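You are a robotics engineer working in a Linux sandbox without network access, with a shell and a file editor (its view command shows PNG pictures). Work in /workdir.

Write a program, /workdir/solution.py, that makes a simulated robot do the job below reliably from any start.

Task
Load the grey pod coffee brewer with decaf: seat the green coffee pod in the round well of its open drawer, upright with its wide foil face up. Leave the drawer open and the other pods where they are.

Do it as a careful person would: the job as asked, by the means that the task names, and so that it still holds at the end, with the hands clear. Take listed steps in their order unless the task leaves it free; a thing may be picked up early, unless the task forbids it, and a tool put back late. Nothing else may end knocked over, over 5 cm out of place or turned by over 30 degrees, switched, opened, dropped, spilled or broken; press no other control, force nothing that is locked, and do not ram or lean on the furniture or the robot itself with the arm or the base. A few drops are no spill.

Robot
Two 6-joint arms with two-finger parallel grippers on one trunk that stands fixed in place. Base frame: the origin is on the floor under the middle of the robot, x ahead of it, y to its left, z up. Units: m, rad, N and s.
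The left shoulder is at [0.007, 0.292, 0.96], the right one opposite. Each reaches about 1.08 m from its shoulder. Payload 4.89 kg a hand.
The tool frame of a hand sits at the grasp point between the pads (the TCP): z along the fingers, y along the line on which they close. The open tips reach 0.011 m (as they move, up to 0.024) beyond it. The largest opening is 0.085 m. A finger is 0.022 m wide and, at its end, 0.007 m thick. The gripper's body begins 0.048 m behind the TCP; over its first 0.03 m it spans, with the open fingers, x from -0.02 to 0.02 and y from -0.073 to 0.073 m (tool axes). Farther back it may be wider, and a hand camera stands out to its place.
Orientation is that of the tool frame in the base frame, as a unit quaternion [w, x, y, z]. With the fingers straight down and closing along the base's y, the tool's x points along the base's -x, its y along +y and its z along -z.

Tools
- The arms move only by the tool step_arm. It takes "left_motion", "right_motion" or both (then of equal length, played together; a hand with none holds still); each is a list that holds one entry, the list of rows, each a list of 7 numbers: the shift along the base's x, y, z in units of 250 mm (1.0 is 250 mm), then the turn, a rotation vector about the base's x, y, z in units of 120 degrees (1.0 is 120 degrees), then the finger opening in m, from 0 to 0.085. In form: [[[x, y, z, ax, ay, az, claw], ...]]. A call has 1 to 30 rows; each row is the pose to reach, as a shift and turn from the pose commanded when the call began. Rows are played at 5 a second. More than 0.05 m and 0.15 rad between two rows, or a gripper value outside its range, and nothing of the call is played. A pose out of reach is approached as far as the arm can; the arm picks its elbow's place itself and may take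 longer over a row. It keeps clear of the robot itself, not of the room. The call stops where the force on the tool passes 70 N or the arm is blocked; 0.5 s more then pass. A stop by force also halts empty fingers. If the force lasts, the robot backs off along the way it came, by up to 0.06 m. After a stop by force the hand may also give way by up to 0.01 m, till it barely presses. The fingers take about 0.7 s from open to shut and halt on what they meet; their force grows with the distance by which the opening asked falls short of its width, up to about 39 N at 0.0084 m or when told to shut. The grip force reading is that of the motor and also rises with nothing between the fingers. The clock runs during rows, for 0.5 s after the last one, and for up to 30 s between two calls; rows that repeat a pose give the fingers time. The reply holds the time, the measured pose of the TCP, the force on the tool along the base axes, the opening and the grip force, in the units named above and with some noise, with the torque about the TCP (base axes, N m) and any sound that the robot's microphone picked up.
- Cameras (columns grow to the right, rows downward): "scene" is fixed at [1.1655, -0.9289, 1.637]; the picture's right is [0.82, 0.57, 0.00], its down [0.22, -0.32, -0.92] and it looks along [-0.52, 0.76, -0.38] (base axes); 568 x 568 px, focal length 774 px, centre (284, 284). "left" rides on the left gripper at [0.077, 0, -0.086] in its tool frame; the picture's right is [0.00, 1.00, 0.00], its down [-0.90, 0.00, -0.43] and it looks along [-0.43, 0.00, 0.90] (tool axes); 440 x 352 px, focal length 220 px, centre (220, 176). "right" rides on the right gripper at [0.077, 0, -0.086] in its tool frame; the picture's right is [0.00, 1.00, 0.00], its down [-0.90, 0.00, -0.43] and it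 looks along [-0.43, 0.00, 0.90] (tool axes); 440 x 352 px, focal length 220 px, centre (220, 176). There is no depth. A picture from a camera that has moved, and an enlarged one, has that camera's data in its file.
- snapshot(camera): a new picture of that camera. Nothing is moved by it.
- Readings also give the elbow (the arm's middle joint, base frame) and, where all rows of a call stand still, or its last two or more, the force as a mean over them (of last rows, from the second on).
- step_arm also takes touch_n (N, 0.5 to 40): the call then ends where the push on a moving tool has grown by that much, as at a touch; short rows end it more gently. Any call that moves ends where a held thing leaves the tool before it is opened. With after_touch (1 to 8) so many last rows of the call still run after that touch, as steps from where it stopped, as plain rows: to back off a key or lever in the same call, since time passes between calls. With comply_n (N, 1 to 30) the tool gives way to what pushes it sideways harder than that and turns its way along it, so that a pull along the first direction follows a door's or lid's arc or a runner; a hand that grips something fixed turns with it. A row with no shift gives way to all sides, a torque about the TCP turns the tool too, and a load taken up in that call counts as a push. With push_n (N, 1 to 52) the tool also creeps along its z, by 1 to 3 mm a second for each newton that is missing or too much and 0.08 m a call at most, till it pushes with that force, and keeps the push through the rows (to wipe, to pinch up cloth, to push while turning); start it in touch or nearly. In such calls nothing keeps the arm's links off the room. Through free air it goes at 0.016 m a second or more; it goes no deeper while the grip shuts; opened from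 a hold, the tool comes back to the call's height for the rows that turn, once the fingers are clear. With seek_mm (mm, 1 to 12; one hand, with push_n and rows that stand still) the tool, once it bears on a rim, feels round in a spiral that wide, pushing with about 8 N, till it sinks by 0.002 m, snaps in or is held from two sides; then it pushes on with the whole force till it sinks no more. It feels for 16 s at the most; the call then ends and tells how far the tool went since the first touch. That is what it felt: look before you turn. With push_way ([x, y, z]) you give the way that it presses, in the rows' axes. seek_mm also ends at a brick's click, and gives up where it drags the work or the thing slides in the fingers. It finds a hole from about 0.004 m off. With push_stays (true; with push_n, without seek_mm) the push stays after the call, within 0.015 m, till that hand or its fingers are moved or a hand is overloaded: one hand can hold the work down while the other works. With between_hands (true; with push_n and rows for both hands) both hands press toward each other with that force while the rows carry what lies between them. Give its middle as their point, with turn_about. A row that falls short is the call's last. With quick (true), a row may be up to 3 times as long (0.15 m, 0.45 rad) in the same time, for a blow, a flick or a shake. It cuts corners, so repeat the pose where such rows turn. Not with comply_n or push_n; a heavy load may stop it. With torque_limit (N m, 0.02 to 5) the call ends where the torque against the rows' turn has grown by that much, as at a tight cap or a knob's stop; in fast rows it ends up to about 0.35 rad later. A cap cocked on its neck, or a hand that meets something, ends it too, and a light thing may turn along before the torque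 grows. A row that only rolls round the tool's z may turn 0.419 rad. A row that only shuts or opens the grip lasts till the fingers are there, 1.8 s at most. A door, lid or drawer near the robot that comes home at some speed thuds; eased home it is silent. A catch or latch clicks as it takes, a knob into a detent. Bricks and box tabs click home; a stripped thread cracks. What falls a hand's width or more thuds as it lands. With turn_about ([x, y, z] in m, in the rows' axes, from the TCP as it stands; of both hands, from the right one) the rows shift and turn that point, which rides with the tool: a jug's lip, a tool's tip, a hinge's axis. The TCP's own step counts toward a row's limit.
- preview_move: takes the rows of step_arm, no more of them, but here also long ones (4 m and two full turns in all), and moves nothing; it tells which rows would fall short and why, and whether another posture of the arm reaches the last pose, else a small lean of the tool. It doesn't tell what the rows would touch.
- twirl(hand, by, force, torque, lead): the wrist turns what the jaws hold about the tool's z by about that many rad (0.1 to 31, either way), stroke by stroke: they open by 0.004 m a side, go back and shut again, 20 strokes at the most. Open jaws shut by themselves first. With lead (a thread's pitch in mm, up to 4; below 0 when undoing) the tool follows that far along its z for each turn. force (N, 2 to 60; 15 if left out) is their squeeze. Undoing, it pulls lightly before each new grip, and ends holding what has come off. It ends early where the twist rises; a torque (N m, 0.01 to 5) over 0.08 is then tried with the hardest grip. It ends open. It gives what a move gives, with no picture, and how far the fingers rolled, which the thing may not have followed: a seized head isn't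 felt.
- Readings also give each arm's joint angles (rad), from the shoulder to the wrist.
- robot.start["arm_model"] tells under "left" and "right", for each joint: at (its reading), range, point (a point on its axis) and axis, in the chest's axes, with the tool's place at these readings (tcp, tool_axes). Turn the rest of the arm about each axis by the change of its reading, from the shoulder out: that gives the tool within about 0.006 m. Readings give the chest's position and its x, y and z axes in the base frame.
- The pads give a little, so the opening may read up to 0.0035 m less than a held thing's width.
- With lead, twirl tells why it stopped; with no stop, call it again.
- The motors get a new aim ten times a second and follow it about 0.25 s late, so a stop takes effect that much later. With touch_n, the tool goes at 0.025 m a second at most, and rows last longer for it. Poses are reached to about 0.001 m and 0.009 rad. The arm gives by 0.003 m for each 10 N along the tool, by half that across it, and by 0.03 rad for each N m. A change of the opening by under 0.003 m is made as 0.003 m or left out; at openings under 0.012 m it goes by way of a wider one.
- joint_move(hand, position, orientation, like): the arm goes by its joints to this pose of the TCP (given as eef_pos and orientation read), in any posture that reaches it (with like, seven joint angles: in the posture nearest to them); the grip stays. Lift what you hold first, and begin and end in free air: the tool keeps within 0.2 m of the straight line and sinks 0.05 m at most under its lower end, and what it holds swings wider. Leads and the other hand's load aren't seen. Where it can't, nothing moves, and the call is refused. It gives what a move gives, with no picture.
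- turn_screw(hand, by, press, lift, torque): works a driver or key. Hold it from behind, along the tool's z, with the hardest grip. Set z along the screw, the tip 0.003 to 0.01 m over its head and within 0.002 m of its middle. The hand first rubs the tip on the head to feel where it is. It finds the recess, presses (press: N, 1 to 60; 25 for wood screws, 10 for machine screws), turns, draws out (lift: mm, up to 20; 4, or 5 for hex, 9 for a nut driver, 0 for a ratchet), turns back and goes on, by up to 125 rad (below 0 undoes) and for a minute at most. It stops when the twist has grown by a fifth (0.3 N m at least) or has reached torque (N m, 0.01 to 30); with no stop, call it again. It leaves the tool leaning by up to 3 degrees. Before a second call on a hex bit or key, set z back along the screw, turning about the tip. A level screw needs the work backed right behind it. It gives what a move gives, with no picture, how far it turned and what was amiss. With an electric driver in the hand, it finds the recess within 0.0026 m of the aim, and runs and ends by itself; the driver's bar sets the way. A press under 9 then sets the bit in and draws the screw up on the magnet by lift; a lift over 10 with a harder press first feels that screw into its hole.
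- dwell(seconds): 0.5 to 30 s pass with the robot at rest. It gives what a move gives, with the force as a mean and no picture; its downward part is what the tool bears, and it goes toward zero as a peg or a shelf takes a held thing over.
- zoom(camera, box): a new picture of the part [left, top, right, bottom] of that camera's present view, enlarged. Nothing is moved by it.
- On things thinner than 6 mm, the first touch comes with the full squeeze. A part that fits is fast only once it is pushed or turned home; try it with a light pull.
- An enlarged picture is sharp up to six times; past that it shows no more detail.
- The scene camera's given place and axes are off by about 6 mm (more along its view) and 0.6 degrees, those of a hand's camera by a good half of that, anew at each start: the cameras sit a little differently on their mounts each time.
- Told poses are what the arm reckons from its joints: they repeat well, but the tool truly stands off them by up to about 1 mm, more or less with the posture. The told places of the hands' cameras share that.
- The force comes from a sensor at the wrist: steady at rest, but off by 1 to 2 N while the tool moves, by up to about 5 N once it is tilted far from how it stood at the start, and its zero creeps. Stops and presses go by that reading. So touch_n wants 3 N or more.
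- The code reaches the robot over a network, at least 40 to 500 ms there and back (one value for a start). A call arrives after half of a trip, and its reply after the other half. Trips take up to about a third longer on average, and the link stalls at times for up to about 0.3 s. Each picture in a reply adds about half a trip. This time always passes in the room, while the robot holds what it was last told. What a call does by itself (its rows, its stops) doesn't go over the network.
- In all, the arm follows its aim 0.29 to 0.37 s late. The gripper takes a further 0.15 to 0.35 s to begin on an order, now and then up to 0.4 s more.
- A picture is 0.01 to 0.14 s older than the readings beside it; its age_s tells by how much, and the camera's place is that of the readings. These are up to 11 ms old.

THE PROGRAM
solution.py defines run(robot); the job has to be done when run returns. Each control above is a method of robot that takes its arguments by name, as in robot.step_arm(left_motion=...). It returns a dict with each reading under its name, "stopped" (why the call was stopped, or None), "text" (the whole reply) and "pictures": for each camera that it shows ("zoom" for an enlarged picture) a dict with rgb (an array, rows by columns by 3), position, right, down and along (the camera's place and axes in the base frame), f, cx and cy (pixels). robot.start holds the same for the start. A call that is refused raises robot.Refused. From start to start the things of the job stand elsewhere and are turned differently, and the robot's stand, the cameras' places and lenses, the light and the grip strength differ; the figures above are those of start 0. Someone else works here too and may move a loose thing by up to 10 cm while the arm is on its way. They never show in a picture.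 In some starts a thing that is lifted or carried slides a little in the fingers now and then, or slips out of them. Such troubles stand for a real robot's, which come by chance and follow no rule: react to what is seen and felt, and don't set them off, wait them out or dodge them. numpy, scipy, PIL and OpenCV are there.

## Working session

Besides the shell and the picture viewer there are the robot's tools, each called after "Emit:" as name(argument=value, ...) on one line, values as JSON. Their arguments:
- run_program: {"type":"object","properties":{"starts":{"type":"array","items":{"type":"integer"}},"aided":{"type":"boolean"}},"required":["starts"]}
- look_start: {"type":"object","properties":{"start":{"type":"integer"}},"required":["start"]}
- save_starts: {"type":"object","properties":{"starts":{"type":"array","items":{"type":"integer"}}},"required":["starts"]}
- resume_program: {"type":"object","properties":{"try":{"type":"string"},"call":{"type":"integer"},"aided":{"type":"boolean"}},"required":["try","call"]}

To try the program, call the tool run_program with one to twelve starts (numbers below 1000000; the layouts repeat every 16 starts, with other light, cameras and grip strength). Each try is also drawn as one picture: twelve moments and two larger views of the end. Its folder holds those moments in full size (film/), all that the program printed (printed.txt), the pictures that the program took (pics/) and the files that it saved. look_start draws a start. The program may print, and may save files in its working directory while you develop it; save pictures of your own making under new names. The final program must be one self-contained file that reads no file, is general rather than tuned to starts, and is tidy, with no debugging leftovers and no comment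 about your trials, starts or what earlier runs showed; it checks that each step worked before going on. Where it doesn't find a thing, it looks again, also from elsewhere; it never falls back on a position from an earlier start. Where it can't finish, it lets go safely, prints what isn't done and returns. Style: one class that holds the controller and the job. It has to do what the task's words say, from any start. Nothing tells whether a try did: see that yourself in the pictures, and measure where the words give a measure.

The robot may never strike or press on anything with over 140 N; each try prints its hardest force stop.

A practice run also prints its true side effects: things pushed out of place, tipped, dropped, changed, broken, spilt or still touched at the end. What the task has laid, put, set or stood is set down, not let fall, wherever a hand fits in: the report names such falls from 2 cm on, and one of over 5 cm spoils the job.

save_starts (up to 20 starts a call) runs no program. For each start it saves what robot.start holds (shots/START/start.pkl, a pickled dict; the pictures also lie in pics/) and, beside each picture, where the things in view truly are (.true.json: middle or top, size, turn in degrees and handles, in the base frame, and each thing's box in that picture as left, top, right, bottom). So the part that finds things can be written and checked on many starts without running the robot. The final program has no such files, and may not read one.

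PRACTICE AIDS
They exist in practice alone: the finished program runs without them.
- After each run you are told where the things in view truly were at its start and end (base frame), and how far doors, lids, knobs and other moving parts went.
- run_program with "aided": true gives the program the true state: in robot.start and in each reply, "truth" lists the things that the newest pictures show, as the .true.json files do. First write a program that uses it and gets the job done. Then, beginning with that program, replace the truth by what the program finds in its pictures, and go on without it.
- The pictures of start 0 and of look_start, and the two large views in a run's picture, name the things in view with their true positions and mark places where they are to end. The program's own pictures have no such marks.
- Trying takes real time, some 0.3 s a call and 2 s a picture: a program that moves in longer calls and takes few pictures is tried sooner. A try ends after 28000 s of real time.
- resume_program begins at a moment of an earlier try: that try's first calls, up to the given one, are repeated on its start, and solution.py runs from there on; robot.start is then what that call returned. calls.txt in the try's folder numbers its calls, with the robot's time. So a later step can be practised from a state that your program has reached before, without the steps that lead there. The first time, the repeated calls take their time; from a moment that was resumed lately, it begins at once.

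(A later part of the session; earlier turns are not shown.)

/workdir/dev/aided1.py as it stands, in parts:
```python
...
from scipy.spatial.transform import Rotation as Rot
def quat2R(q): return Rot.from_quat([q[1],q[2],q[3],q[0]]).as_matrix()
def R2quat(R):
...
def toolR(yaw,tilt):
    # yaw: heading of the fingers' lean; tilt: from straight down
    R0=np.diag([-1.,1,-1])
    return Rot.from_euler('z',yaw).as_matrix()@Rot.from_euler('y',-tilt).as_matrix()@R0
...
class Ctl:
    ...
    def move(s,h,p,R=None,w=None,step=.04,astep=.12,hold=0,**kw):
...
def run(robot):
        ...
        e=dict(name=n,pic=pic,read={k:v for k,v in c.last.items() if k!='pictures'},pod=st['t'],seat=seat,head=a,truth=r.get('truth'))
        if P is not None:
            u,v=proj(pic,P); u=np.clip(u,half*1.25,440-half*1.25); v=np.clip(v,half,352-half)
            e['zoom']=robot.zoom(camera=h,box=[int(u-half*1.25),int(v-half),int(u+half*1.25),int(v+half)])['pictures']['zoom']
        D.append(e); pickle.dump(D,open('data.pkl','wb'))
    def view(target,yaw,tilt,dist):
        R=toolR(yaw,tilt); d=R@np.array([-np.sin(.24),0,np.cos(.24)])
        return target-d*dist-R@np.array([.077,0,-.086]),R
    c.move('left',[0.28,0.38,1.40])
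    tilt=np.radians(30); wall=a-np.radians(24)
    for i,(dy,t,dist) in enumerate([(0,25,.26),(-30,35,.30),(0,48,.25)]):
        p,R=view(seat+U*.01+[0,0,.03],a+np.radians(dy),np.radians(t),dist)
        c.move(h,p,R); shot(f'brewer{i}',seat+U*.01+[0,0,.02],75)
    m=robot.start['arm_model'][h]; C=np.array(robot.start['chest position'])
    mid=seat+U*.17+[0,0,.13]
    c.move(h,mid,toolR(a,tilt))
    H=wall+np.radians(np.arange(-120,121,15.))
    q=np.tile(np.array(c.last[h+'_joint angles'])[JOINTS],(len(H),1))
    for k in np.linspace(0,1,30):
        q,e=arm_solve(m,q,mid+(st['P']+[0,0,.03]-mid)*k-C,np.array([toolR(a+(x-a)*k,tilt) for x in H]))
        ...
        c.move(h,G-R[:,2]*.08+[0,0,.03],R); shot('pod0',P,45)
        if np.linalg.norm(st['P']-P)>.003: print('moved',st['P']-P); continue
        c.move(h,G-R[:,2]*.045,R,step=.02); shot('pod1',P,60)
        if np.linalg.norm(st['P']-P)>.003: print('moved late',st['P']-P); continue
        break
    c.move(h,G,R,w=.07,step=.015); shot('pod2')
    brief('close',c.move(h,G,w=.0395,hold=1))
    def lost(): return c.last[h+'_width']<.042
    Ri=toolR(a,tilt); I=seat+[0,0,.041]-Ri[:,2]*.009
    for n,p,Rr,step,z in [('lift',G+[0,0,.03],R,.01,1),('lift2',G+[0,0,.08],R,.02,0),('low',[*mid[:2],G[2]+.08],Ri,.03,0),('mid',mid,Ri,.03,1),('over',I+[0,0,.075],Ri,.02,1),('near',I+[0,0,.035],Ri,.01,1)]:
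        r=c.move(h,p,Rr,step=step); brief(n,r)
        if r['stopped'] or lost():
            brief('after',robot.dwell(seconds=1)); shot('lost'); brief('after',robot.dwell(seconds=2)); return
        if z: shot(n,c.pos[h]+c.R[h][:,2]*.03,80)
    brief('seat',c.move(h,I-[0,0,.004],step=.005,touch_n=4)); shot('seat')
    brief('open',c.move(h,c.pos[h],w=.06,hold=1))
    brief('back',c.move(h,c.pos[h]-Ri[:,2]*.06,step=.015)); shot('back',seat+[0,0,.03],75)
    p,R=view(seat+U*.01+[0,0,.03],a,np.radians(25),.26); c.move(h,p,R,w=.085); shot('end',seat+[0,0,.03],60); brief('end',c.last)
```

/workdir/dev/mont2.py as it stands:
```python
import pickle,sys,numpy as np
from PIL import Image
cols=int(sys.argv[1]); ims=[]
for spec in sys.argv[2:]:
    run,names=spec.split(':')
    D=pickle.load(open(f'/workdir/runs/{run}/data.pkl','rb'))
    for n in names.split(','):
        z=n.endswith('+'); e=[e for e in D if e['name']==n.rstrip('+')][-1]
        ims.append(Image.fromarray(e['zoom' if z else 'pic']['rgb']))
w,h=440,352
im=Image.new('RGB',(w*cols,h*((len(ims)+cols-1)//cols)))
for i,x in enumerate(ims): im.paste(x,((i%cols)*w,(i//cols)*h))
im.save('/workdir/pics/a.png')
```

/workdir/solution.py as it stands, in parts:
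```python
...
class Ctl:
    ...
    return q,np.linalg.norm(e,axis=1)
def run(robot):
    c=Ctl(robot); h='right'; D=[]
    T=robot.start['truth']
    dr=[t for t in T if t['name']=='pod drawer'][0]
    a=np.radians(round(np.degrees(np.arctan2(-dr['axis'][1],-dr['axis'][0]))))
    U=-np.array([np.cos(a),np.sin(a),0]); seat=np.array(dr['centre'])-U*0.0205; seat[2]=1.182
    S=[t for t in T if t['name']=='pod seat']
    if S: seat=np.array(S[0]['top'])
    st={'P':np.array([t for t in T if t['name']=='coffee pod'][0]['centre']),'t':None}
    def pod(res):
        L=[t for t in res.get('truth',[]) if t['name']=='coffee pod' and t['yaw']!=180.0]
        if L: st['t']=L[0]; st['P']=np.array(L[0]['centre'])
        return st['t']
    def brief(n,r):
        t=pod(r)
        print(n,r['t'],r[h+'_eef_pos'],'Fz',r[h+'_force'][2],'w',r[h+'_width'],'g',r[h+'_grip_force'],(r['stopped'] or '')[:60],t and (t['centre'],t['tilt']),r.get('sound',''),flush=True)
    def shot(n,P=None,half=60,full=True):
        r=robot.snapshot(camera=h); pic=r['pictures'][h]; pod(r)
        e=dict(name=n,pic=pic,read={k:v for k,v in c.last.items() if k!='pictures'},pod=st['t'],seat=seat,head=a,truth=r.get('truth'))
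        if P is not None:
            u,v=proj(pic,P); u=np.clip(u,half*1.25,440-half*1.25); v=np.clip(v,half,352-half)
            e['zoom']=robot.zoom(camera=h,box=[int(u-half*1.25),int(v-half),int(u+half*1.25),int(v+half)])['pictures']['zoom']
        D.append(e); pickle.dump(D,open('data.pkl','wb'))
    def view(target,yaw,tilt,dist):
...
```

View /workdir/pics/a.png

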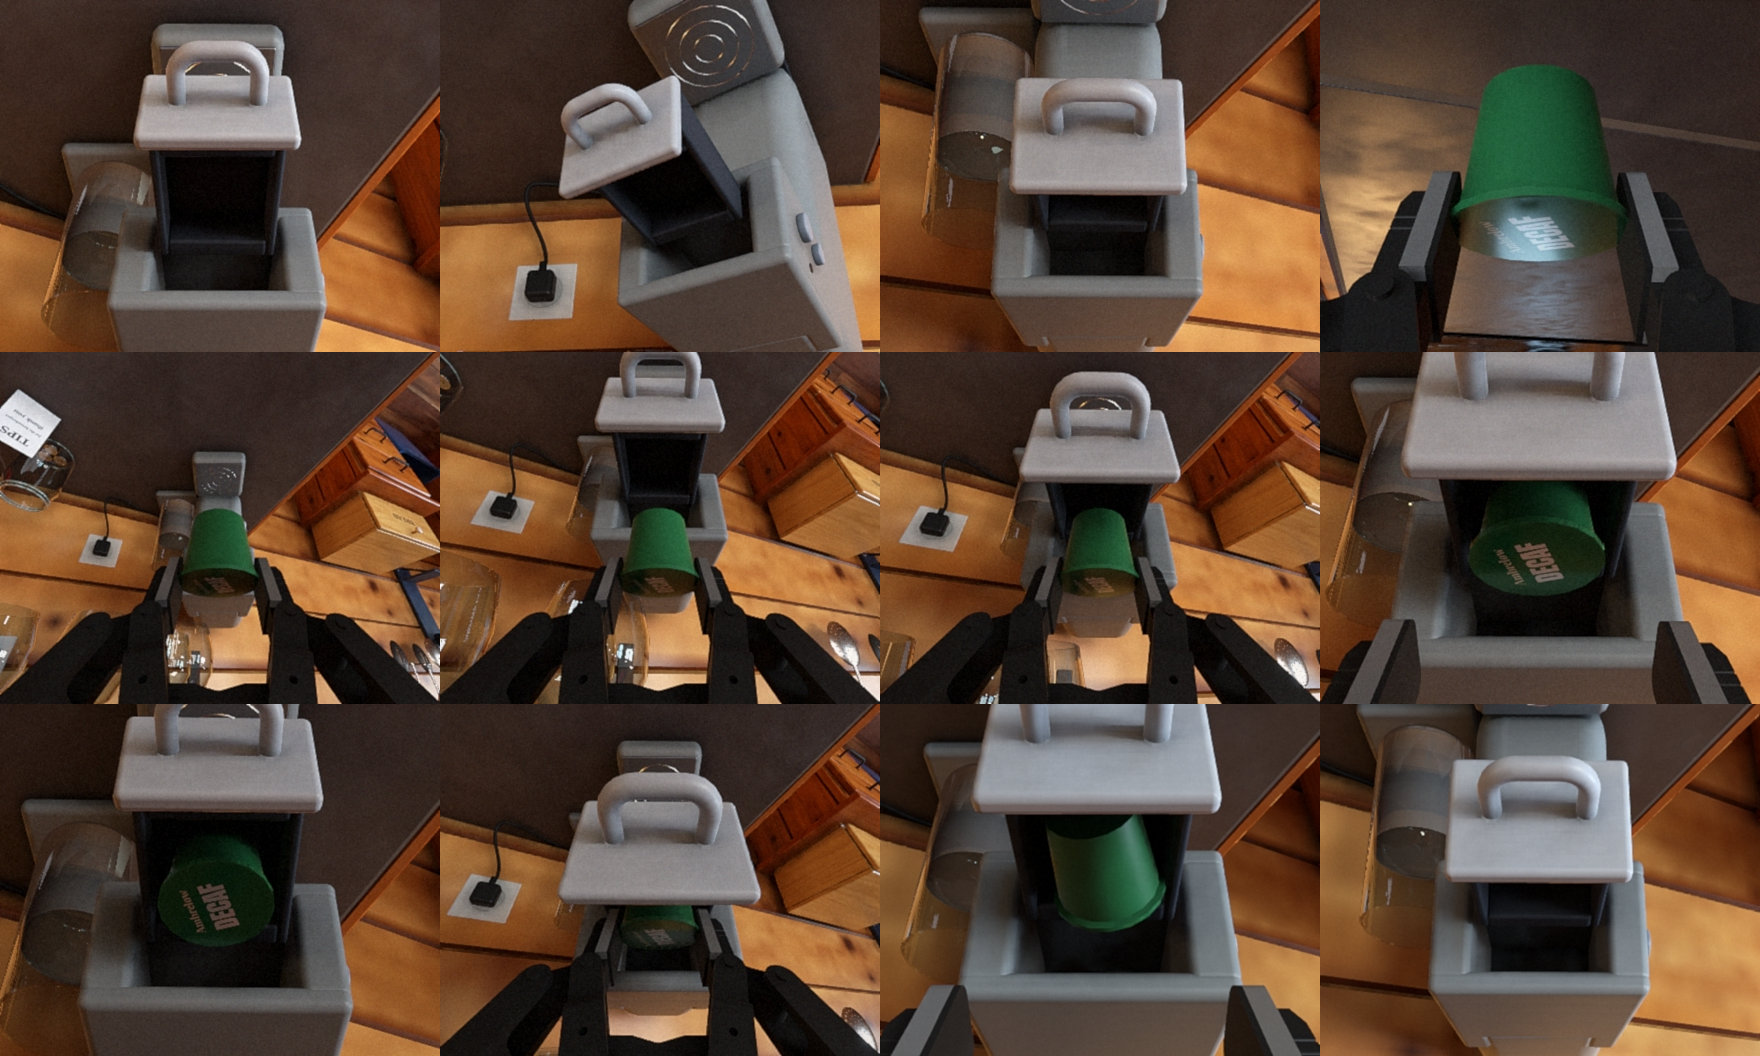

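```bash
cd /workdir; python3 - <<'E'
s=open('dev/aided1.py').read()
s=s.replace("def quat2R","import builtins\n_f=open('log.txt','w')\ndef print(*a,**k): builtins.print(*a,file=_f,flush=True)\ndef quat2R",1)
s=s.replace("tilt=np.radians(30); wall=a-np.radians(24)","wall=a-np.radians(24); corner=a>1; tilt=np.radians(42 if corner else 35); ai=a-corner*np.radians(10)")
s=s.replace("[(0,25,.26),(-30,35,.30),(0,48,.25)]","[(-10*corner,40 if corner else 30,.24),(-30,38,.30),(0,50,.25)]")
s=s.replace("Ri=toolR(a,tilt)","Ri=toolR(ai,tilt)").replace("a,np.radians(25),.26)","ai,tilt,.22)").replace("I+[0,0,.075]","I+[0,0,.065]")
s=s.replace("    c.move('left',[0.28,0.38,1.40])\n","    c.move('left',[0.28,0.38,1.40])\n    D.append(dict(name='start',start={k:v for k,v in robot.start.items()},seat=seat,head=a))\n    D.append(dict(name='fingers',read=dict(c.last),zoom=robot.zoom(camera=h,box=[60,150,380,352])['pictures']['zoom']))\n")
open('solution.py','w').write(s); open('dev/aided2.py','w').write(s)
E
```

```text
(no output)
```

Emit:
run_program(starts=[2,3,4,5,8,9,10,11], aided=true)

```text
start 2: the program ran to its end; ended at 33 s after 35 calls; force stops 0; side effects: none; picture: runs/008_start2/film.png
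truly, at the start (base frame, m): coffee pod middle [0.474, -0.077, 0.94], turned 60.0 degrees; pod seat top [0.635, 0.166, 1.182], turned -66.0 degrees; pod drawer middle [0.616, 0.158, 1.194], slid to 0.085 (shut 0.0, open 0.085); wine glass middle [0.725, -0.07, 1.373], turned 180.0 degrees; wine glass middle [0.715, 0.04, 1.373], turned 180.0 degrees; wine glass middle [0.722, 0.15, 1.373], turned 180.0 degrees; large cup button middle [0.674, 0.253, 1.203], slid to -0.0 (shut 0.0, open 0.004); drinking glass middle [0.715, -0.14, 1.56], turned 180.0 degrees; drinking glass middle [0.725, -0.025, 1.56], turned 180.0 degrees; drinking glass middle [0.715, -0.26, 1.56], turned 180.0 degrees; small cup button middle [0.706, 0.267, 1.203], slid to -0.0 (shut 0.0, open 0.004); coffee pod middle [0.33, -0.2, 0.94], turned 180.0 degrees; stoneware mug middle [0.76, 0.096, 1.546], turned -30.0 degrees
truly, at the end (base frame, m): coffee pod middle [0.648, 0.15, 0.939], turned -141.0 degrees; pod seat top [0.635, 0.166, 1.182], turned -66.0 degrees; pod drawer middle [0.616, 0.158, 1.194], slid to 0.085 (shut 0.0, open 0.085); large cup button middle [0.674, 0.253, 1.203], slid to -0.0 (shut 0.0, open 0.004); coffee drawer middle [0.486, 0.102, 0.747], slid to 0.0 (shut 0.0, open 0.42); small cup button middle [0.706, 0.267, 1.203], slid to -0.0 (shut 0.0, open 0.004); coffee pod middle [0.33, -0.2, 0.94], turned 180.0 degrees; pod coffee brewer middle [0.819, 0.187, 1.082], turned -66.0 degrees; tent card middle [0.735, -0.185, 0.968], turned -118.0 degrees; wine glass middle [0.715, 0.04, 1.373], turned 180.0 degrees; wine glass middle [0.722, 0.15, 1.373], turned 180.0 degrees; brewer water tank middle [0.874, 0.147, 1.033], turned -66.0 degrees; coffee pod middle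 [0.43, -0.3, 0.94], turned 180.0 degrees; wine glass middle [0.725, -0.07, 1.373], turned 180.0 degrees; coin middle [0.808, -0.166, 0.927], turned 180.0 degrees; tip jar middle [0.825, -0.165, 0.99], turned 180.0 degrees
truly, parts that move: pod drawer slides from 0 (shut) to 85 (open) mm: 85 at the start, 85 to 85 on the way, 85 at the end; large cup button slides from 0 (shut) to 4 (open) mm: -0 at the start, -0 to -0 on the way, -0 at the end; small cup button slides from 0 (shut) to 4 (open) mm: -0 at the start, -0 to -0 on the way, -0 at the end; coffee drawer slides from 0 (shut) to 420 (open) mm: 0 at the start, 0 to 0 on the way, 0 at the end

start 3: the program ran to its end; ended at 36 s after 44 calls; force stops 0; side effects: none; picture: runs/008_start3/film.png
truly, at the start (base frame, m): coffee pod middle [0.674, -0.094, 0.94], turned -155.0 degrees; pod seat top [0.685, 0.116, 1.182], turned -66.0 degrees; pod drawer middle [0.666, 0.108, 1.194], slid to 0.085 (shut 0.0, open 0.085); large cup button middle [0.724, 0.203, 1.203], slid to -0.0 (shut 0.0, open 0.004); wine glass middle [0.775, -0.12, 1.373], turned 180.0 degrees; wine glass middle [0.765, -0.01, 1.373], turned 180.0 degrees; wine glass middle [0.772, 0.1, 1.373], turned 180.0 degrees
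truly, at the end (base frame, m): coffee pod middle [0.685, 0.117, 1.202], turned -130.0 degrees; pod seat top [0.685, 0.116, 1.182], turned -66.0 degrees; pod drawer middle [0.666, 0.108, 1.194], slid to 0.085 (shut 0.0, open 0.085); wine glass middle [0.772, 0.1, 1.373], turned 180.0 degrees; wine glass middle [0.765, -0.01, 1.373], turned 180.0 degrees; large cup button middle [0.724, 0.203, 1.203], slid to -0.0 (shut 0.0, open 0.004); wine glass middle [0.87, 0.1, 1.373], turned 180.0 degrees; wine glass middle [0.775, -0.12, 1.373], turned 180.0 degrees; stoneware mug middle [0.81, 0.046, 1.546], turned -30.0 degrees; stoneware mug middle [0.813, 0.233, 1.546], turned -80.0 degrees; drinking glass middle [0.775, -0.075, 1.56], turned 180.0 degrees; pod coffee brewer middle [0.869, 0.137, 1.082], turned -66.0 degrees; drinking glass middle [0.765, -0.19, 1.56], turned 180.0 degrees; brewer water tank middle [0.924, 0.097, 1.033], turned -66.0 degrees
truly, parts that move: pod drawer slides from 0 (shut) to 85 (open) mm: 85 at the start, 85 to 85 on the way, 85 at the end; large cup button slides from 0 (shut) to 4 (open) mm: -0 at the start, -0 to -0 on the way, -0 at the end; small cup button slides from 0 (shut) to 4 (open) mm: -0 at the start, -0 to -0 on the way, -0 at the end; coffee drawer slides from 0 (shut) to 420 (open) mm: 0 at the start, 0 to 0 on the way, 0 at the end

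start 4: the program ran to its end; ended at 45 s after 44 calls; force stops 0; side effects: none; picture: runs/008_start4/film.png
truly, at the start (base frame, m): coffee pod middle [0.372, -0.235, 0.94], turned -161.0 degrees; pod seat top [0.685, 0.116, 1.182], turned -66.0 degrees; wine glass middle [0.775, -0.12, 1.373], turned 180.0 degrees; drinking glass middle [0.765, -0.19, 1.56], turned 180.0 degrees; drinking glass middle [0.765, -0.31, 1.56], turned 180.0 degrees; pod drawer middle [0.666, 0.108, 1.194], slid to 0.085 (shut 0.0, open 0.085); wine glass middle [0.765, -0.01, 1.373], turned 180.0 degrees; drinking glass middle [0.775, -0.075, 1.56], turned 180.0 degrees; drinking glass middle [0.765, -0.43, 1.56], turned 180.0 degrees; wine glass middle [0.772, 0.1, 1.373], turned 180.0 degrees; large cup button middle [0.724, 0.203, 1.203], slid to -0.0 (shut 0.0, open 0.004); coffee pod middle [0.547, -0.25, 0.94], turned 180.0 degrees; small cup button middle [0.756, 0.217, 1.203], slid to -0.0 (shut 0.0, open 0.004)
truly, at the end (base frame, m): coffee pod middle [0.685, 0.116, 1.202], turned -77.0 degrees; pod seat top [0.685, 0.116, 1.182], turned -66.0 degrees; pod drawer middle [0.666, 0.108, 1.194], slid to 0.085 (shut 0.0, open 0.085); wine glass middle [0.772, 0.1, 1.373], turned 180.0 degrees; wine glass middle [0.765, -0.01, 1.373], turned 180.0 degrees; large cup button middle [0.724, 0.203, 1.203], slid to -0.0 (shut 0.0, open 0.004); small cup button middle [0.756, 0.217, 1.203], slid to -0.0 (shut 0.0, open 0.004); wine glass middle [0.87, 0.1, 1.373], turned 180.0 degrees; wine glass middle [0.775, -0.12, 1.373], turned 180.0 degrees; stoneware mug middle [0.81, 0.046, 1.546], turned -30.0 degrees; stoneware mug middle [0.813, 0.233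, 1.546], turned -80.0 degrees; drinking glass middle [0.775, -0.075, 1.56], turned 180.0 degrees; pod coffee brewer middle [0.869, 0.137, 1.082], turned -66.0 degrees; drinking glass middle [0.765, -0.19, 1.56], turned 180.0 degrees; brewer water tank middle [0.924, 0.097, 1.033], turned -66.0 degrees; wire basket middle [0.795, -0.08, 1.693], turned -69.0 degrees
truly, parts that move: pod drawer slides from 0 (shut) to 85 (open) mm: 85 at the start, 85 to 85 on the way, 85 at the end; large cup button slides from 0 (shut) to 4 (open) mm: -0 at the start, -0 to -0 on the way, -0 at the end; small cup button slides from 0 (shut) to 4 (open) mm: -0 at the start, -0 to -0 on the way, -0 at the end; coffee drawer slides from 0 (shut) to 420 (open) mm: 0 at the start, 0 to 0 on the way, 0 at the end; top cutlery drawer slides from 0 (shut) to 420 (open) mm: 0 at the start, 0 to 0 on the way, 0 at the end

start 5: the program ran to its end; ended at 41 s after 44 calls; force stops 0; side effects: none; picture: runs/008_start5/film.png
truly, at the start (base frame, m): coffee pod middle [0.396, -0.115, 0.94], turned -72.0 degrees; pod seat top [0.685, 0.116, 1.182], turned -66.0 degrees; pod drawer middle [0.666, 0.108, 1.194], slid to 0.085 (shut 0.0, open 0.085); large cup button middle [0.724, 0.203, 1.203], slid to -0.0 (shut 0.0, open 0.004); wine glass middle [0.772, 0.1, 1.373], turned 180.0 degrees; wine glass middle [0.775, -0.12, 1.373], turned 180.0 degrees; small cup button middle [0.756, 0.217, 1.203], slid to -0.0 (shut 0.0, open 0.004)
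truly, at the end (base frame, m): coffee pod middle [0.686, 0.116, 1.202], turned -18.0 degrees; pod seat top [0.685, 0.116, 1.182], turned -66.0 degrees; pod drawer middle [0.666, 0.108, 1.194], slid to 0.085 (shut 0.0, open 0.085); wine glass middle [0.772, 0.1, 1.373], turned 180.0 degrees; wine glass middle [0.765, -0.01, 1.373], turned 180.0 degrees; large cup button middle [0.724, 0.203, 1.203], slid to -0.0 (shut 0.0, open 0.004); small cup button middle [0.756, 0.217, 1.203], slid to -0.0 (shut 0.0, open 0.004); wine glass middle [0.87, 0.1, 1.373], turned 180.0 degrees; wine glass middle [0.775, -0.12, 1.373], turned 180.0 degrees; stoneware mug middle [0.81, 0.046, 1.546], turned -30.0 degrees; stoneware mug middle [0.813, 0.233, 1.546], turned -80.0 degrees; drinking glass middle [0.775, -0.075, 1.56], turned 180.0 degrees; pod coffee brewer middle [0.869, 0.137, 1.082], turned -66.0 degrees; drinking glass middle [0.765, -0.19, 1.56], turned 180.0 degrees; brewer water tank middle [0.924, 0.097, 1.033], turned -66.0 degrees
truly, parts that move: pod drawer slides from 0 (shut) to 85 (open) mm: 85 at the start, 85 to 85 on the way, 85 at the end; large cup button slides from 0 (shut) to 4 (open) mm: -0 at the start, -0 to -0 on the way, -0 at the end; small cup button slides from 0 (shut) to 4 (open) mm: -0 at the start, -0 to -0 on the way, -0 at the end; coffee drawer slides from 0 (shut) to 420 (open) mm: 0 at the start, 0 to 0 on the way, 0 at the end

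start 8: the program ran to its end; ended at 42 s after 53 calls; force stops 0; side effects: none; picture: runs/008_start8/film.png
truly, at the start (base frame, m): coffee pod middle [0.705, -0.187, 0.94], turned 157.0 degrees; pod seat top [0.72, 0.178, 1.182], turned -21.0 degrees; large cup button middle [0.686, 0.267, 1.203], slid to -0.0 (shut 0.0, open 0.004); pod drawer middle [0.713, 0.159, 1.194], slid to 0.085 (shut 0.0, open 0.085); small cup button middle [0.699, 0.3, 1.203], slid to -0.0 (shut 0.0, open 0.004)
truly, at the end (base frame, m): coffee pod middle [0.72, 0.178, 1.202], turned 173.0 degrees; pod seat top [0.72, 0.178, 1.182], turned -21.0 degrees; pod drawer middle [0.713, 0.159, 1.194], slid to 0.0848 (shut 0.0, open 0.085); wine glass middle [0.793, 0.228, 1.373], turned -135.0 degrees; wine glass middle [0.866, 0.145, 1.373], turned -135.0 degrees; large cup button middle [0.686, 0.267, 1.203], slid to -0.0 (shut 0.0, open 0.004); small cup button middle [0.699, 0.3, 1.203], slid to -0.0 (shut 0.0, open 0.004); wine glass middle [0.863, 0.297, 1.373], turned -135.0 degrees; wine glass middle [0.951, 0.074, 1.373], turned -135.0 degrees; stoneware mug middle [0.858, 0.217, 1.546], turned 15.0 degrees; stoneware mug middle [0.728, 0.351, 1.546], turned -35.0 degrees; drinking glass middle [0.919, 0.106, 1.56], turned -135.0 degrees; pod coffee brewer middle [0.836, 0.322, 1.082], turned -21.0 degrees; brewer water tank middle [0.903, 0.333, 1.033], turned -21.0 degrees
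truly, parts that move: large cup button slides from 0 (shut) to 4 (open) mm: -0 at the start, -0 to -0 on the way, -0 at the end; pod drawer slides from 0 (shut) to 85 (open) mm: 85 at the start, 84.8 to 85 on the way, 84.8 at the end; small cup button slides from 0 (shut) to 4 (open) mm: -0 at the start, -0 to -0 on the way, -0 at the end; coffee drawer slides from 0 (shut) to 420 (open) mm: 0 at the start, 0 to 0 on the way, 0 at the end

start 9: the program ran to its end; ended at 55 s after 44 calls; force stops 0; side effects: none; picture: runs/008_start9/film.png
truly, at the start (base frame, m): coffee pod middle [0.35, -0.15, 0.94], turned 118.0 degrees; pod drawer middle [0.666, 0.058, 1.194], slid to 0.085 (shut 0.0, open 0.085); large cup button middle [0.724, 0.153, 1.203], slid to -0.0 (shut 0.0, open 0.004); wine glass middle [0.772, 0.05, 1.373], turned 180.0 degrees; small cup button middle [0.756, 0.167, 1.203], slid to -0.0 (shut 0.0, open 0.004); wine glass middle [0.765, -0.06, 1.373], turned 180.0 degrees
truly, at the end (base frame, m): coffee pod middle [0.685, 0.064, 1.202], turned -172.0 degrees; pod seat top [0.685, 0.066, 1.182], turned -66.0 degrees; pod drawer middle [0.666, 0.058, 1.194], slid to 0.085 (shut 0.0, open 0.085); wine glass middle [0.772, 0.05, 1.373], turned 180.0 degrees; wine glass middle [0.765, -0.06, 1.373], turned 180.0 degrees; large cup button middle [0.724, 0.153, 1.203], slid to -0.0 (shut 0.0, open 0.004); small cup button middle [0.756, 0.167, 1.203], slid to -0.0 (shut 0.0, open 0.004); wine glass middle [0.87, 0.05, 1.373], turned 180.0 degrees; stoneware mug middle [0.81, -0.004, 1.546], turned -30.0 degrees; pod coffee brewer middle [0.869, 0.087, 1.082], turned -66.0 degrees; brewer water tank middle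 [0.924, 0.047, 1.033], turned -66.0 degrees
truly, parts that move: pod drawer slides from 0 (shut) to 85 (open) mm: 85 at the start, 85 to 85 on the way, 85 at the end; large cup button slides from 0 (shut) to 4 (open) mm: -0 at the start, -0 to -0 on the way, -0 at the end; small cup button slides from 0 (shut) to 4 (open) mm: -0 at the start, -0 to -0 on the way, -0 at the end; coffee drawer slides from 0 (shut) to 420 (open) mm: 0 at the start, 0 to 0 on the way, 0 at the end

start 10: the program ran to its end; ended at 43 s after 50 calls; force stops 0; side effects: none; picture: runs/008_start10/film.png
truly, at the start (base frame, m): coffee pod middle [0.544, -0.238, 0.94], turned -167.0 degrees; pod seat top [0.635, 0.066, 1.182], turned -66.0 degrees; pod drawer middle [0.616, 0.058, 1.194], slid to 0.085 (shut 0.0, open 0.085); wine glass middle [0.722, 0.05, 1.373], turned 180.0 degrees; large cup button middle [0.674, 0.153, 1.203], slid to -0.0 (shut 0.0, open 0.004); wine glass middle [0.725, -0.17, 1.373], turned 180.0 degrees; wine glass middle [0.715, -0.06, 1.373], turned 180.0 degrees; small cup button middle [0.706, 0.167, 1.203], slid to -0.0 (shut 0.0, open 0.004); stoneware mug middle [0.76, -0.004, 1.546], turned -30.0 degrees; stoneware mug middle [0.763, 0.183, 1.546], turned -80.0 degrees; drinking glass middle [0.715, -0.24, 1.56], turned 180.0 degrees; drinking glass middle [0.725, -0.125, 1.56], turned 180.0 degrees
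truly, at the end (base frame, m): coffee pod middle [0.635, 0.067, 1.202], turned -125.0 degrees; pod seat top [0.635, 0.066, 1.182], turned -66.0 degrees; pod drawer middle [0.616, 0.058, 1.194], slid to 0.085 (shut 0.0, open 0.085); wine glass middle [0.722, 0.05, 1.373], turned 180.0 degrees; wine glass middle [0.715, -0.06, 1.373], turned 180.0 degrees; large cup button middle [0.674, 0.153, 1.203], slid to -0.0 (shut 0.0, open 0.004); small cup button middle [0.706, 0.167, 1.203], slid to -0.0 (shut 0.0, open 0.004); wine glass middle [0.82, 0.05, 1.373], turned 180.0 degrees; wine glass middle [0.725, -0.17, 1.373], turned 180.0 degrees; stoneware mug middle [0.76, -0.004, 1.546], turned -30.0 degrees; stoneware mug middle [0.763, 0.183, 1.546], turned -80.0 degrees; drinking glass middle [0.725, -0.125, 1.56], turned 180.0 degrees; pod coffee brewer middle [0.819, 0.087, 1.082], turned -66.0 degrees; stoneware mug middle [0.877, -0.027, 1.546], turned -100.0 degrees; drinking glass middle [0.715, -0.24, 1.56], turned 180.0 degrees; drinking glass middle [0.85, -0.17, 1.56], turned 180.0 degrees
truly, parts that move: pod drawer slides from 0 (shut) to 85 (open) mm: 85 at the start, 85 to 85 on the way, 85 at the end; large cup button slides from 0 (shut) to 4 (open) mm: -0 at the start, -0 to -0 on the way, -0 at the end; small cup button slides from 0 (shut) to 4 (open) mm: -0 at the start, -0 to -0 on the way, -0 at the end; coffee drawer slides from 0 (shut) to 420 (open) mm: 0 at the start, 0 to 0 on the way, 0 at the end

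start 11: the program ran to its end; ended at 47 s after 44 calls; force stops 0; side effects: none; picture: runs/008_start11/film.png
truly, at the start (base frame, m): coffee pod middle [0.371, -0.438, 0.94], turned -122.0 degrees; pod drawer middle [0.616, 0.108, 1.194], slid to 0.085 (shut 0.0, open 0.085); wine glass middle [0.715, -0.01, 1.373], turned 180.0 degrees; wine glass middle [0.722, 0.1, 1.373], turned 180.0 degrees; wine glass middle [0.725, -0.12, 1.373], turned 180.0 degrees; drinking glass middle [0.715, -0.31, 1.56], turned 180.0 degrees; drinking glass middle [0.725, -0.075, 1.56], turned 180.0 degrees; stoneware mug middle [0.76, 0.046, 1.546], turned -30.0 degrees; drinking glass middle [0.715, -0.19, 1.56], turned 180.0 degrees; wine glass middle [0.82, 0.1, 1.373], turned 180.0 degrees
truly, at the end (base frame, m): coffee pod middle [0.634, 0.117, 1.202], turned 172.0 degrees; pod seat top [0.635, 0.116, 1.182], turned -66.0 degrees; pod drawer middle [0.616, 0.108, 1.194], slid to 0.085 (shut 0.0, open 0.085); wine glass middle [0.722, 0.1, 1.373], turned 180.0 degrees; wine glass middle [0.715, -0.01, 1.373], turned 180.0 degrees; large cup button middle [0.674, 0.203, 1.203], slid to -0.0 (shut 0.0, open 0.004); wine glass middle [0.82, 0.1, 1.373], turned 180.0 degrees; wine glass middle [0.725, -0.12, 1.373], turned 180.0 degrees; stoneware mug middle [0.76, 0.046, 1.546], turned -30.0 degrees; stoneware mug middle [0.763, 0.233, 1.546], turned -80.0 degrees; drinking glass middle [0.725, -0.075, 1.56], turned 180.0 degrees; pod coffee brewer middle [0.819, 0.137, 1.082], turned -66.0 degrees; stoneware mug middle [0.877, 0.023, 1.546], turned -100.0 degrees; drinking glass middle [0.715, -0.19, 1.56], turned 180.0 degrees; stoneware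 mug middle [0.881, 0.266, 1.546], turned 70.0 degrees; drinking glass middle [0.85, -0.12, 1.56], turned 180.0 degrees
truly, parts that move: pod drawer slides from 0 (shut) to 85 (open) mm: 85 at the start, 85 to 85 on the way, 85 at the end; large cup button slides from 0 (shut) to 4 (open) mm: -0 at the start, -0 to -0 on the way, -0 at the end; small cup button slides from 0 (shut) to 4 (open) mm: -0 at the start, -0 to -0 on the way, -0 at the end; top cutlery drawer slides from 0 (shut) to 420 (open) mm: 0 at the start, 0 to 0 on the way, 0 at the end; coffee drawer slides from 0 (shut) to 420 (open) mm: 0 at the start, 0 to 0 on the way, 0 at the end
```

```bash
cd /workdir; for d in runs/008_*; do echo $d; grep -v -e '^lift2' -e '^back' -e '^open' -e '^STOP' $d/log.txt | cut -c1-170 | sed -e 's/stopped in row.*change//' | awk '/^(close|lift|low|mid|over|near)/ && !/stopped/ {print $1,$9,$11,$(NF-3),$(NF-2),$(NF-1),$NF; next} {print}' | tr '\n' '|' ; echo; done
```

```text
runs/008_start10
yaw -14.999999999999998|moved late [0.004 0.058 0.   ]|close 0.0448 18.4 ([0.548, -0.18, 0.941], 0)|lift 0.0448 18.7 ([0.548, -0.18, 0.97], 1)|low 0.0448 19.3 ([0.485, -0.001, 1.021], 0)|mid 0.0448 18.9 ([0.485, -0.001, 1.284], 1)|over 0.0448 19.3 ([0.635, 0.066, 1.268], 1)|near 0.0448 18.9 ([0.635, 0.066, 1.237], 1)|  >> d by as much as was asked; the commanded pose now lies on the row's line, as far along as the tool got|seat 37.3 [0.6303, 0.0639, 1.2299] Fz 1.0 w 0.0448 g 19.0 d ([0.635, 0.066, 1.203], 0) |end 42.5 [0.5769, 0.0402, 1.3303] Fz 0.5 w 0.0851 g 0.0  ([0.635, 0.067, 1.202], 0) |
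runs/008_start11
yaw 90.0|close 0.0448 18.9 ([0.371, -0.438, 0.941], 0)|lift 0.0448 19.3 ([0.371, -0.438, 0.971], 0)|low 0.0448 19.1 ([0.483, 0.05, 1.021], 0)|mid 0.0448 18.7 ([0.483, 0.049, 1.286], 0)|over 0.0448 18.7 ([0.634, 0.117, 1.269], 0)|near 0.0448 19.0 ([0.635, 0.117, 1.238], 0)|  >> d by as much as was asked; the commanded pose now lies on the row's line, as far along as the tool got|seat 40.8 [0.6298, 0.1143, 1.2292] Fz 1.4 w 0.0448 g 18.8 d ([0.634, 0.117, 1.203], 0) |end 46.5 [0.5771, 0.0911, 1.3314] Fz 0.7 w 0.0852 g 0.1  ([0.634, 0.117, 1.202], 0) |
runs/008_start2
yaw 0.0|moved late [0.028 0.051 0.   ]|close 0.0449 16.7 ([0.503, -0.026, 0.941], 0)|lift 0.0449 10.4 ([0.503, -0.026, 0.97], 0)|  >> stopped in row 5 (right hand): the held thing left the tool; the commanded pose is now the measured one|low 28.7 [0.4801, 0.0961, 1.0478] Fz 0.6 w 0.0396 g 0.1 stopped in row 5 (right hand): the held thing left the tool; ([0.615, 0.102, 0.943], 92) |after 30.3 [0.4801, 0.0962, 1.0479] Fz 0.7 w 0.0396 g 0.0  ([0.648, 0.15, 0.939], 83) |after 33.2 [0.4801, 0.0962, 1.0479] Fz 0.1 w 0.0396 g 0.1  ([0.648, 0.15, 0.939], 83) |
runs/008_start3
yaw 0.0|close 0.0445 16.6 ([0.674, -0.094, 0.941], 0)|lift 0.0445 16.8 ([0.673, -0.096, 0.971], 1)|low 0.0445 17.1 ([0.534, 0.048, 1.02], 0)|mid 0.0445 16.9 ([0.535, 0.048, 1.284], 0)|over 0.0445 16.6 ([0.685, 0.115, 1.268], 0)|near 0.0445 16.7 ([0.686, 0.115, 1.238], 0)|  >> d by as much as was asked; the commanded pose now lies on the row's line, as far along as the tool got|seat 30.7 [0.6804, 0.1149, 1.2303] Fz -1.1 w 0.0445 g 16.4 d ([0.685, 0.116, 1.203], 1) |end 35.6 [0.6271, 0.0904, 1.331] Fz -1.7 w 0.0848 g 0.0  ([0.685, 0.117, 1.202], 0) |
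runs/008_start4
yaw -59.99999999999999|close 0.044 18.1 ([0.372, -0.235, 0.941], 0)|lift 0.044 18.0 ([0.372, -0.235, 0.97], 0)|low 0.044 18.0 ([0.534, 0.049, 1.02], 0)|mid 0.044 18.4 ([0.535, 0.049, 1.285], 0)|over 0.044 17.7 ([0.685, 0.117, 1.268], 0)|near 0.044 18.7 ([0.685, 0.117, 1.239], 0)|  >> d by as much as was asked; the commanded pose now lies on the row's line, as far along as the tool got|seat 38.5 [0.6804, 0.1135, 1.2298] Fz 0.3 w 0.044 g 18.2 d ([0.685, 0.116, 1.203], 0) |end 44.7 [0.6274, 0.0908, 1.3301] Fz -0.9 w 0.0853 g 0.1  ([0.685, 0.116, 1.202], 0) |
runs/008_start5
yaw -29.999999999999996|close 0.0435 16.4 ([0.396, -0.115, 0.941], 0)|lift 0.0435 16.3 ([0.396, -0.115, 0.97], 0)|low 0.0435 16.5 ([0.535, 0.049, 1.02], 0)|mid 0.0435 16.6 ([0.535, 0.049, 1.284], 0)|over 0.0435 16.8 ([0.685, 0.116, 1.268], 0)|near 0.0435 16.4 ([0.685, 0.116, 1.237], 0)|  >> d by as much as was asked; the commanded pose now lies on the row's line, as far along as the tool got|seat 36.0 [0.6805, 0.1139, 1.2302] Fz 0.1 w 0.0435 g 16.5 d ([0.686, 0.116, 1.203], 0) |end 41.0 [0.6269, 0.0905, 1.3314] Fz -1.6 w 0.0853 g 0.0  ([0.686, 0.116, 1.202], 0) |
runs/008_start8
yaw 44.99999999999999|moved late [0.044 0.033 0.001]|moved [ 0.011  0.009 -0.001]|close 0.0444 17.7 ([0.761, -0.146, 0.941], 0)|lift 0.0444 18.2 ([0.76, -0.145, 0.97], 0)|low 0.0444 18.1 ([0.662, 0.025, 1.02], 0)|mid 0.0444 18.6 ([0.663, 0.024, 1.285], 0)|over 0.0444 17.9 ([0.721, 0.178, 1.268], 0)|near 0.0444 17.8 ([0.72, 0.178, 1.238], 0)|  >> d by as much as was asked; the commanded pose now lies on the row's line, as far along as the tool got|seat 36.3 [0.717, 0.1729, 1.2294] Fz 1.2 w 0.0444 g 17.7 d ([0.72, 0.178, 1.203], 0) |end 41.4 [0.6822, 0.1115, 1.3227] Fz -0.3 w 0.0848 g 0.0  ([0.72, 0.178, 1.202], 0)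 |
runs/008_start9
yaw -45.0|close 0.0437 18.4 ([0.35, -0.15, 0.941], 0)|lift 0.0437 19.6 ([0.35, -0.15, 0.97], 1)|low 0.0437 19.5 ([0.534, 0.0, 1.021], 0)|mid 0.0437 20.0 ([0.534, -0.001, 1.284], 0)|over 0.0437 20.6 ([0.684, 0.067, 1.27], 0)|near 0.0437 19.9 ([0.685, 0.066, 1.239], 1)|  >> d by as much as was asked; the commanded pose now lies on the row's line, as far along as the tool got|seat 47.1 [0.68, 0.0633, 1.2294] Fz 2.2 w 0.0431 g 19.4 d ([0.684, 0.064, 1.203], 3) |end 53.8 [0.6275, 0.0409, 1.3304] Fz 1.1 w 0.0849 g 0.1  ([0.685, 0.064, 1.202], 0) |
```

```bash
cd /workdir; cut -c1-200 runs/008_start2/log.txt; python3 - <<'E'
import pickle
D=pickle.load(open('runs/008_start2/data.pkl','rb'))
e=D[-1]; print([t for t in e['truth'] if t['name'] in('pod coffee brewer','brewer water tank','tent card','tip jar')])
print(e['read'].keys())
E
python3 dev/mont2.py 4 008_start2:fingers+,lift+,lost,pod2 008_start9:fingers+,pod0+,pod1+,near+
```

```text
yaw 0.0
moved late [0.028 0.051 0.   ]
close 23.8 [0.4968, -0.0259, 0.9683] Fz 0.3 w 0.0449 g 16.7  ([0.503, -0.026, 0.941], 0) 
lift 25.2 [0.4963, -0.0263, 0.9976] Fz -0.6 w 0.0449 g 10.4  ([0.503, -0.026, 0.97], 0) 
lift2 27.1 [0.4968, -0.026, 1.0484] Fz -0.6 w 0.0449 g 15.0  ([0.503, -0.026, 1.021], 0) 
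  >> stopped in row 5 (right hand): the held thing left the tool; the commanded pose is now the measured one
STOP stopped in row 5 (right hand): the held thing left the tool; the commanded pose is now the measured one
low 28.7 [0.4801, 0.0961, 1.0478] Fz 0.6 w 0.0396 g 0.1 stopped in row 5 (right hand): the held thing left the tool; ([0.615, 0.102, 0.943], 92) 
after 30.3 [0.4801, 0.0962, 1.0479] Fz 0.7 w 0.0396 g 0.0  ([0.648, 0.15, 0.939], 83) 
after 33.2 [0.4801, 0.0962, 1.0479] Fz 0.1 w 0.0396 g 0.1  ([0.648, 0.15, 0.939], 83) 
[{'name': 'pod coffee brewer', 'centre': [0.819, 0.187, 1.082], 'size': [0.232, 0.302, 0.325], 'yaw': -66.0, 'tilt': 0, 'foot_top_z': [0.92, 1.245]}, {'name': 'tent card', 'centre': [0.735, -0.185, 0.968], 'size': [0.07, 0.06, 0.096], 'yaw': -118.0, 'tilt': 0, 'foot_top_z': [0.92, 1.016]}, {'name': 'brewer water tank', 'centre': [0.874, 0.147, 1.033], 'size': [0.096, 0.094, 0.19], 'yaw': -66.0, 'tilt': 0, 'foot_top_z': [0.938, 1.128]}, {'name': 'tip jar', 'centre': [0.825, -0.165, 0.99], 'size': [0.092, 0.088, 0.14], 'yaw': 180.0, 'tilt': 0, 'foot_top_z': [0.92, 1.06]}]
dict_keys(['stopped', 'text', 't', 'left_eef_pos', 'left_orientation', 'left_force', 'left_wrist_torque', 'left_width', 'left_grip_force', 'left_joint angles', 'left_elbow', 'right_eef_pos', 'right_orientation', 'right_force', 'right_wrist_torque', 'right_width', 'right_grip_force', 'right_joint angles', 'right_elbow', "right joints allow a turn about the tool's z of", 'chest position', 'chest axes', 'stopped in row 5 (right hand)', 'truth'])
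```

View /workdir/pics/a.png

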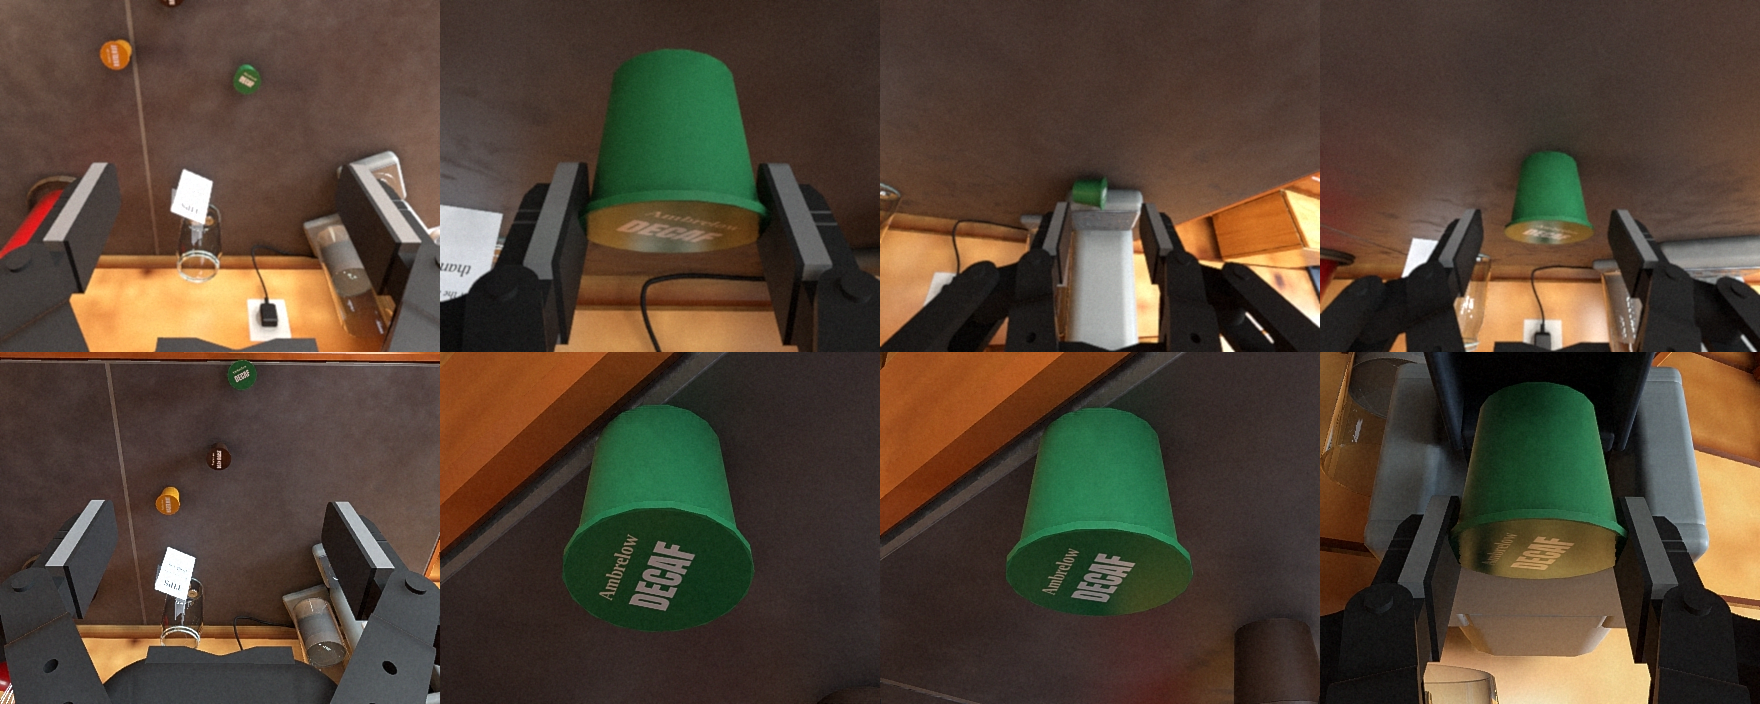

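```bash
cd /workdir; sed -n 20,30p runs/008_start2/calls.txt | tr '\n' ';'; python3 - <<'E'
s=open('dev/aided2.py').read()
s=s[:s.index('def run(robot)')]+'''
def run(robot):
    c=Ctl(robot); h='right'
    def brief(n,r):
        t=[t for t in r.get('truth',[]) if t['name']=='coffee pod' and t['yaw']!=180.0]
        t=t[0]; print(n,r['t'],r[h+'_eef_pos'],'w',r[h+'_width'],'g',r[h+'_grip_force'],(r['stopped'] or '')[30:60],np.round((np.array(t['centre'])-r[h+'_eef_pos'])*1e3),t['tilt'])
    robot.snapshot(camera=h)
    G=c.pos[h].copy()
    brief('close',c.move(h,G,w=0.0,hold=1))
    brief('lift',c.move(h,G+[0,0,.03],step=.01))
    brief('lift',c.move(h,G+[0,0,.08],step=.02))
    for k in range(1,9):
        r=c.move(h,G+[-.002*k,.015*k,.08],step=.03); brief('go',r)
        if r['stopped']: break
    for k in range(3): brief('wait',robot.dwell(seconds=.5))
'''
open('solution.py','w').write(s)
E
```

```text
20 17.9 s snapshot;21 18.1 s zoom;22 19.8 s step_arm;23 20.0 s snapshot;24 20.2 s zoom;25 21.7 s step_arm;26 21.9 s snapshot;27 23.8 s step_arm;28 25.2 s step_arm;29 25.3 s snapshot;30 25.6 s zoom;
```

Emit:
resume_program(try="008_start2", call=26, aided=true)

```text
start 2: the program ran to its end; ended at 36 s after 12 calls; force stops 0; side effects: none; picture: runs/009_start2/film.png
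truly, at the start (base frame, m): coffee pod middle [0.474, -0.077, 0.94], turned 60.0 degrees; pod seat top [0.635, 0.166, 1.182], turned -66.0 degrees; pod drawer middle [0.616, 0.158, 1.194], slid to 0.085 (shut 0.0, open 0.085); wine glass middle [0.725, -0.07, 1.373], turned 180.0 degrees; wine glass middle [0.715, 0.04, 1.373], turned 180.0 degrees; wine glass middle [0.722, 0.15, 1.373], turned 180.0 degrees; large cup button middle [0.674, 0.253, 1.203], slid to -0.0 (shut 0.0, open 0.004); drinking glass middle [0.715, -0.14, 1.56], turned 180.0 degrees; drinking glass middle [0.725, -0.025, 1.56], turned 180.0 degrees; drinking glass middle [0.715, -0.26, 1.56], turned 180.0 degrees; small cup button middle [0.706, 0.267, 1.203], slid to -0.0 (shut 0.0, open 0.004); coffee pod middle [0.33, -0.2, 0.94], turned 180.0 degrees; stoneware mug middle [0.76, 0.096, 1.546], turned -30.0 degrees
truly, at the end (base frame, m): coffee pod middle [0.503, 0.055, 0.94], turned 61.0 degrees; pod seat top [0.635, 0.166, 1.182], turned -66.0 degrees; pod drawer middle [0.616, 0.158, 1.194], slid to 0.085 (shut 0.0, open 0.085); coffee drawer middle [0.486, 0.102, 0.747], slid to 0.0 (shut 0.0, open 0.42); coffee pod middle [0.33, -0.2, 0.94], turned 180.0 degrees; large cup button middle [0.674, 0.253, 1.203], slid to -0.0 (shut 0.0, open 0.004); small cup button middle [0.706, 0.267, 1.203], slid to -0.0 (shut 0.0, open 0.004); tent card middle [0.735, -0.185, 0.968], turned -118.0 degrees; coffee pod middle [0.43, -0.3, 0.94], turned 180.0 degrees; wine glass middle [0.715, 0.04, 1.373], turned 180.0 degrees; wine glass middle [0.722, 0.15, 1.373], turned 180.0 degrees; pod coffee brewer middle [0.819, 0.187, 1.082], turned -66.0 degrees; brewer water tank middle [0.874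, 0.147, 1.033], turned -66.0 degrees; coin middle [0.808, -0.166, 0.927], turned 180.0 degrees; wine glass middle [0.725, -0.07, 1.373], turned 180.0 degrees; tip jar middle [0.825, -0.165, 0.99], turned 180.0 degrees
truly, parts that move: pod drawer slides from 0 (shut) to 85 (open) mm: 85 at the start, 85 to 85 on the way, 85 at the end; large cup button slides from 0 (shut) to 4 (open) mm: -0 at the start, -0 to -0 on the way, -0 at the end; small cup button slides from 0 (shut) to 4 (open) mm: -0 at the start, -0 to -0 on the way, -0 at the end; coffee drawer slides from 0 (shut) to 420 (open) mm: 0 at the start, 0 to 0 on the way, 0 at the end
```

```bash
cd /workdir; cat $(ls -d runs/* | tail -1)/log.txt | cut -c1-150
```

```text
close 24.6 [0.4968, -0.0257, 0.9684] w 0.0449 g 28.6  [  6.  -0. -27.] 0
lift 26.0 [0.497, -0.0256, 0.9977] w 0.0449 g 0.6  [  6.  -0. -28.] 0
lift 27.4 [0.4964, -0.0261, 1.0485] w 0.0449 g 28.5  [  7.   0. -28.] 0
go 28.4 [0.4956, -0.0105, 1.0473] w 0.0449 g 28.5  [  6.  -0. -27.] 0
go 29.3 [0.4928, 0.0044, 1.0486] w 0.0449 g 28.8  [  6.  -0. -28.] 0
go 30.4 [0.4907, 0.0199, 1.0477] w 0.0449 g 28.8  [  6.   0. -28.] 0
go 31.4 [0.4892, 0.0334, 1.0482] w 0.0449 g 28.5  [  7.  -0. -28.] 1
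  >> stopped in row 1 (right hand): the held thing left the tool; the commanded pose is now the measured one
STOP stopped in row 1 (right hand): the held thing left the tool; the commanded pose is now the measured one
go 32.6 [0.4864, 0.0496, 1.0481] w 0.0329 g 0.1  the held thing left the tool; [   7.   13. -105.] 10
wait 33.7 [0.4864, 0.0495, 1.0481] w 0.0 g 17.8  [  17.    5. -108.] 0
wait 35.1 [0.4864, 0.0496, 1.0481] w 0.0 g 18.1  [  17.    5. -108.] 0
wait 36.2 [0.4864, 0.0495, 1.0481] w 0.0 g 18.0  [  17.    5. -108.] 0
```

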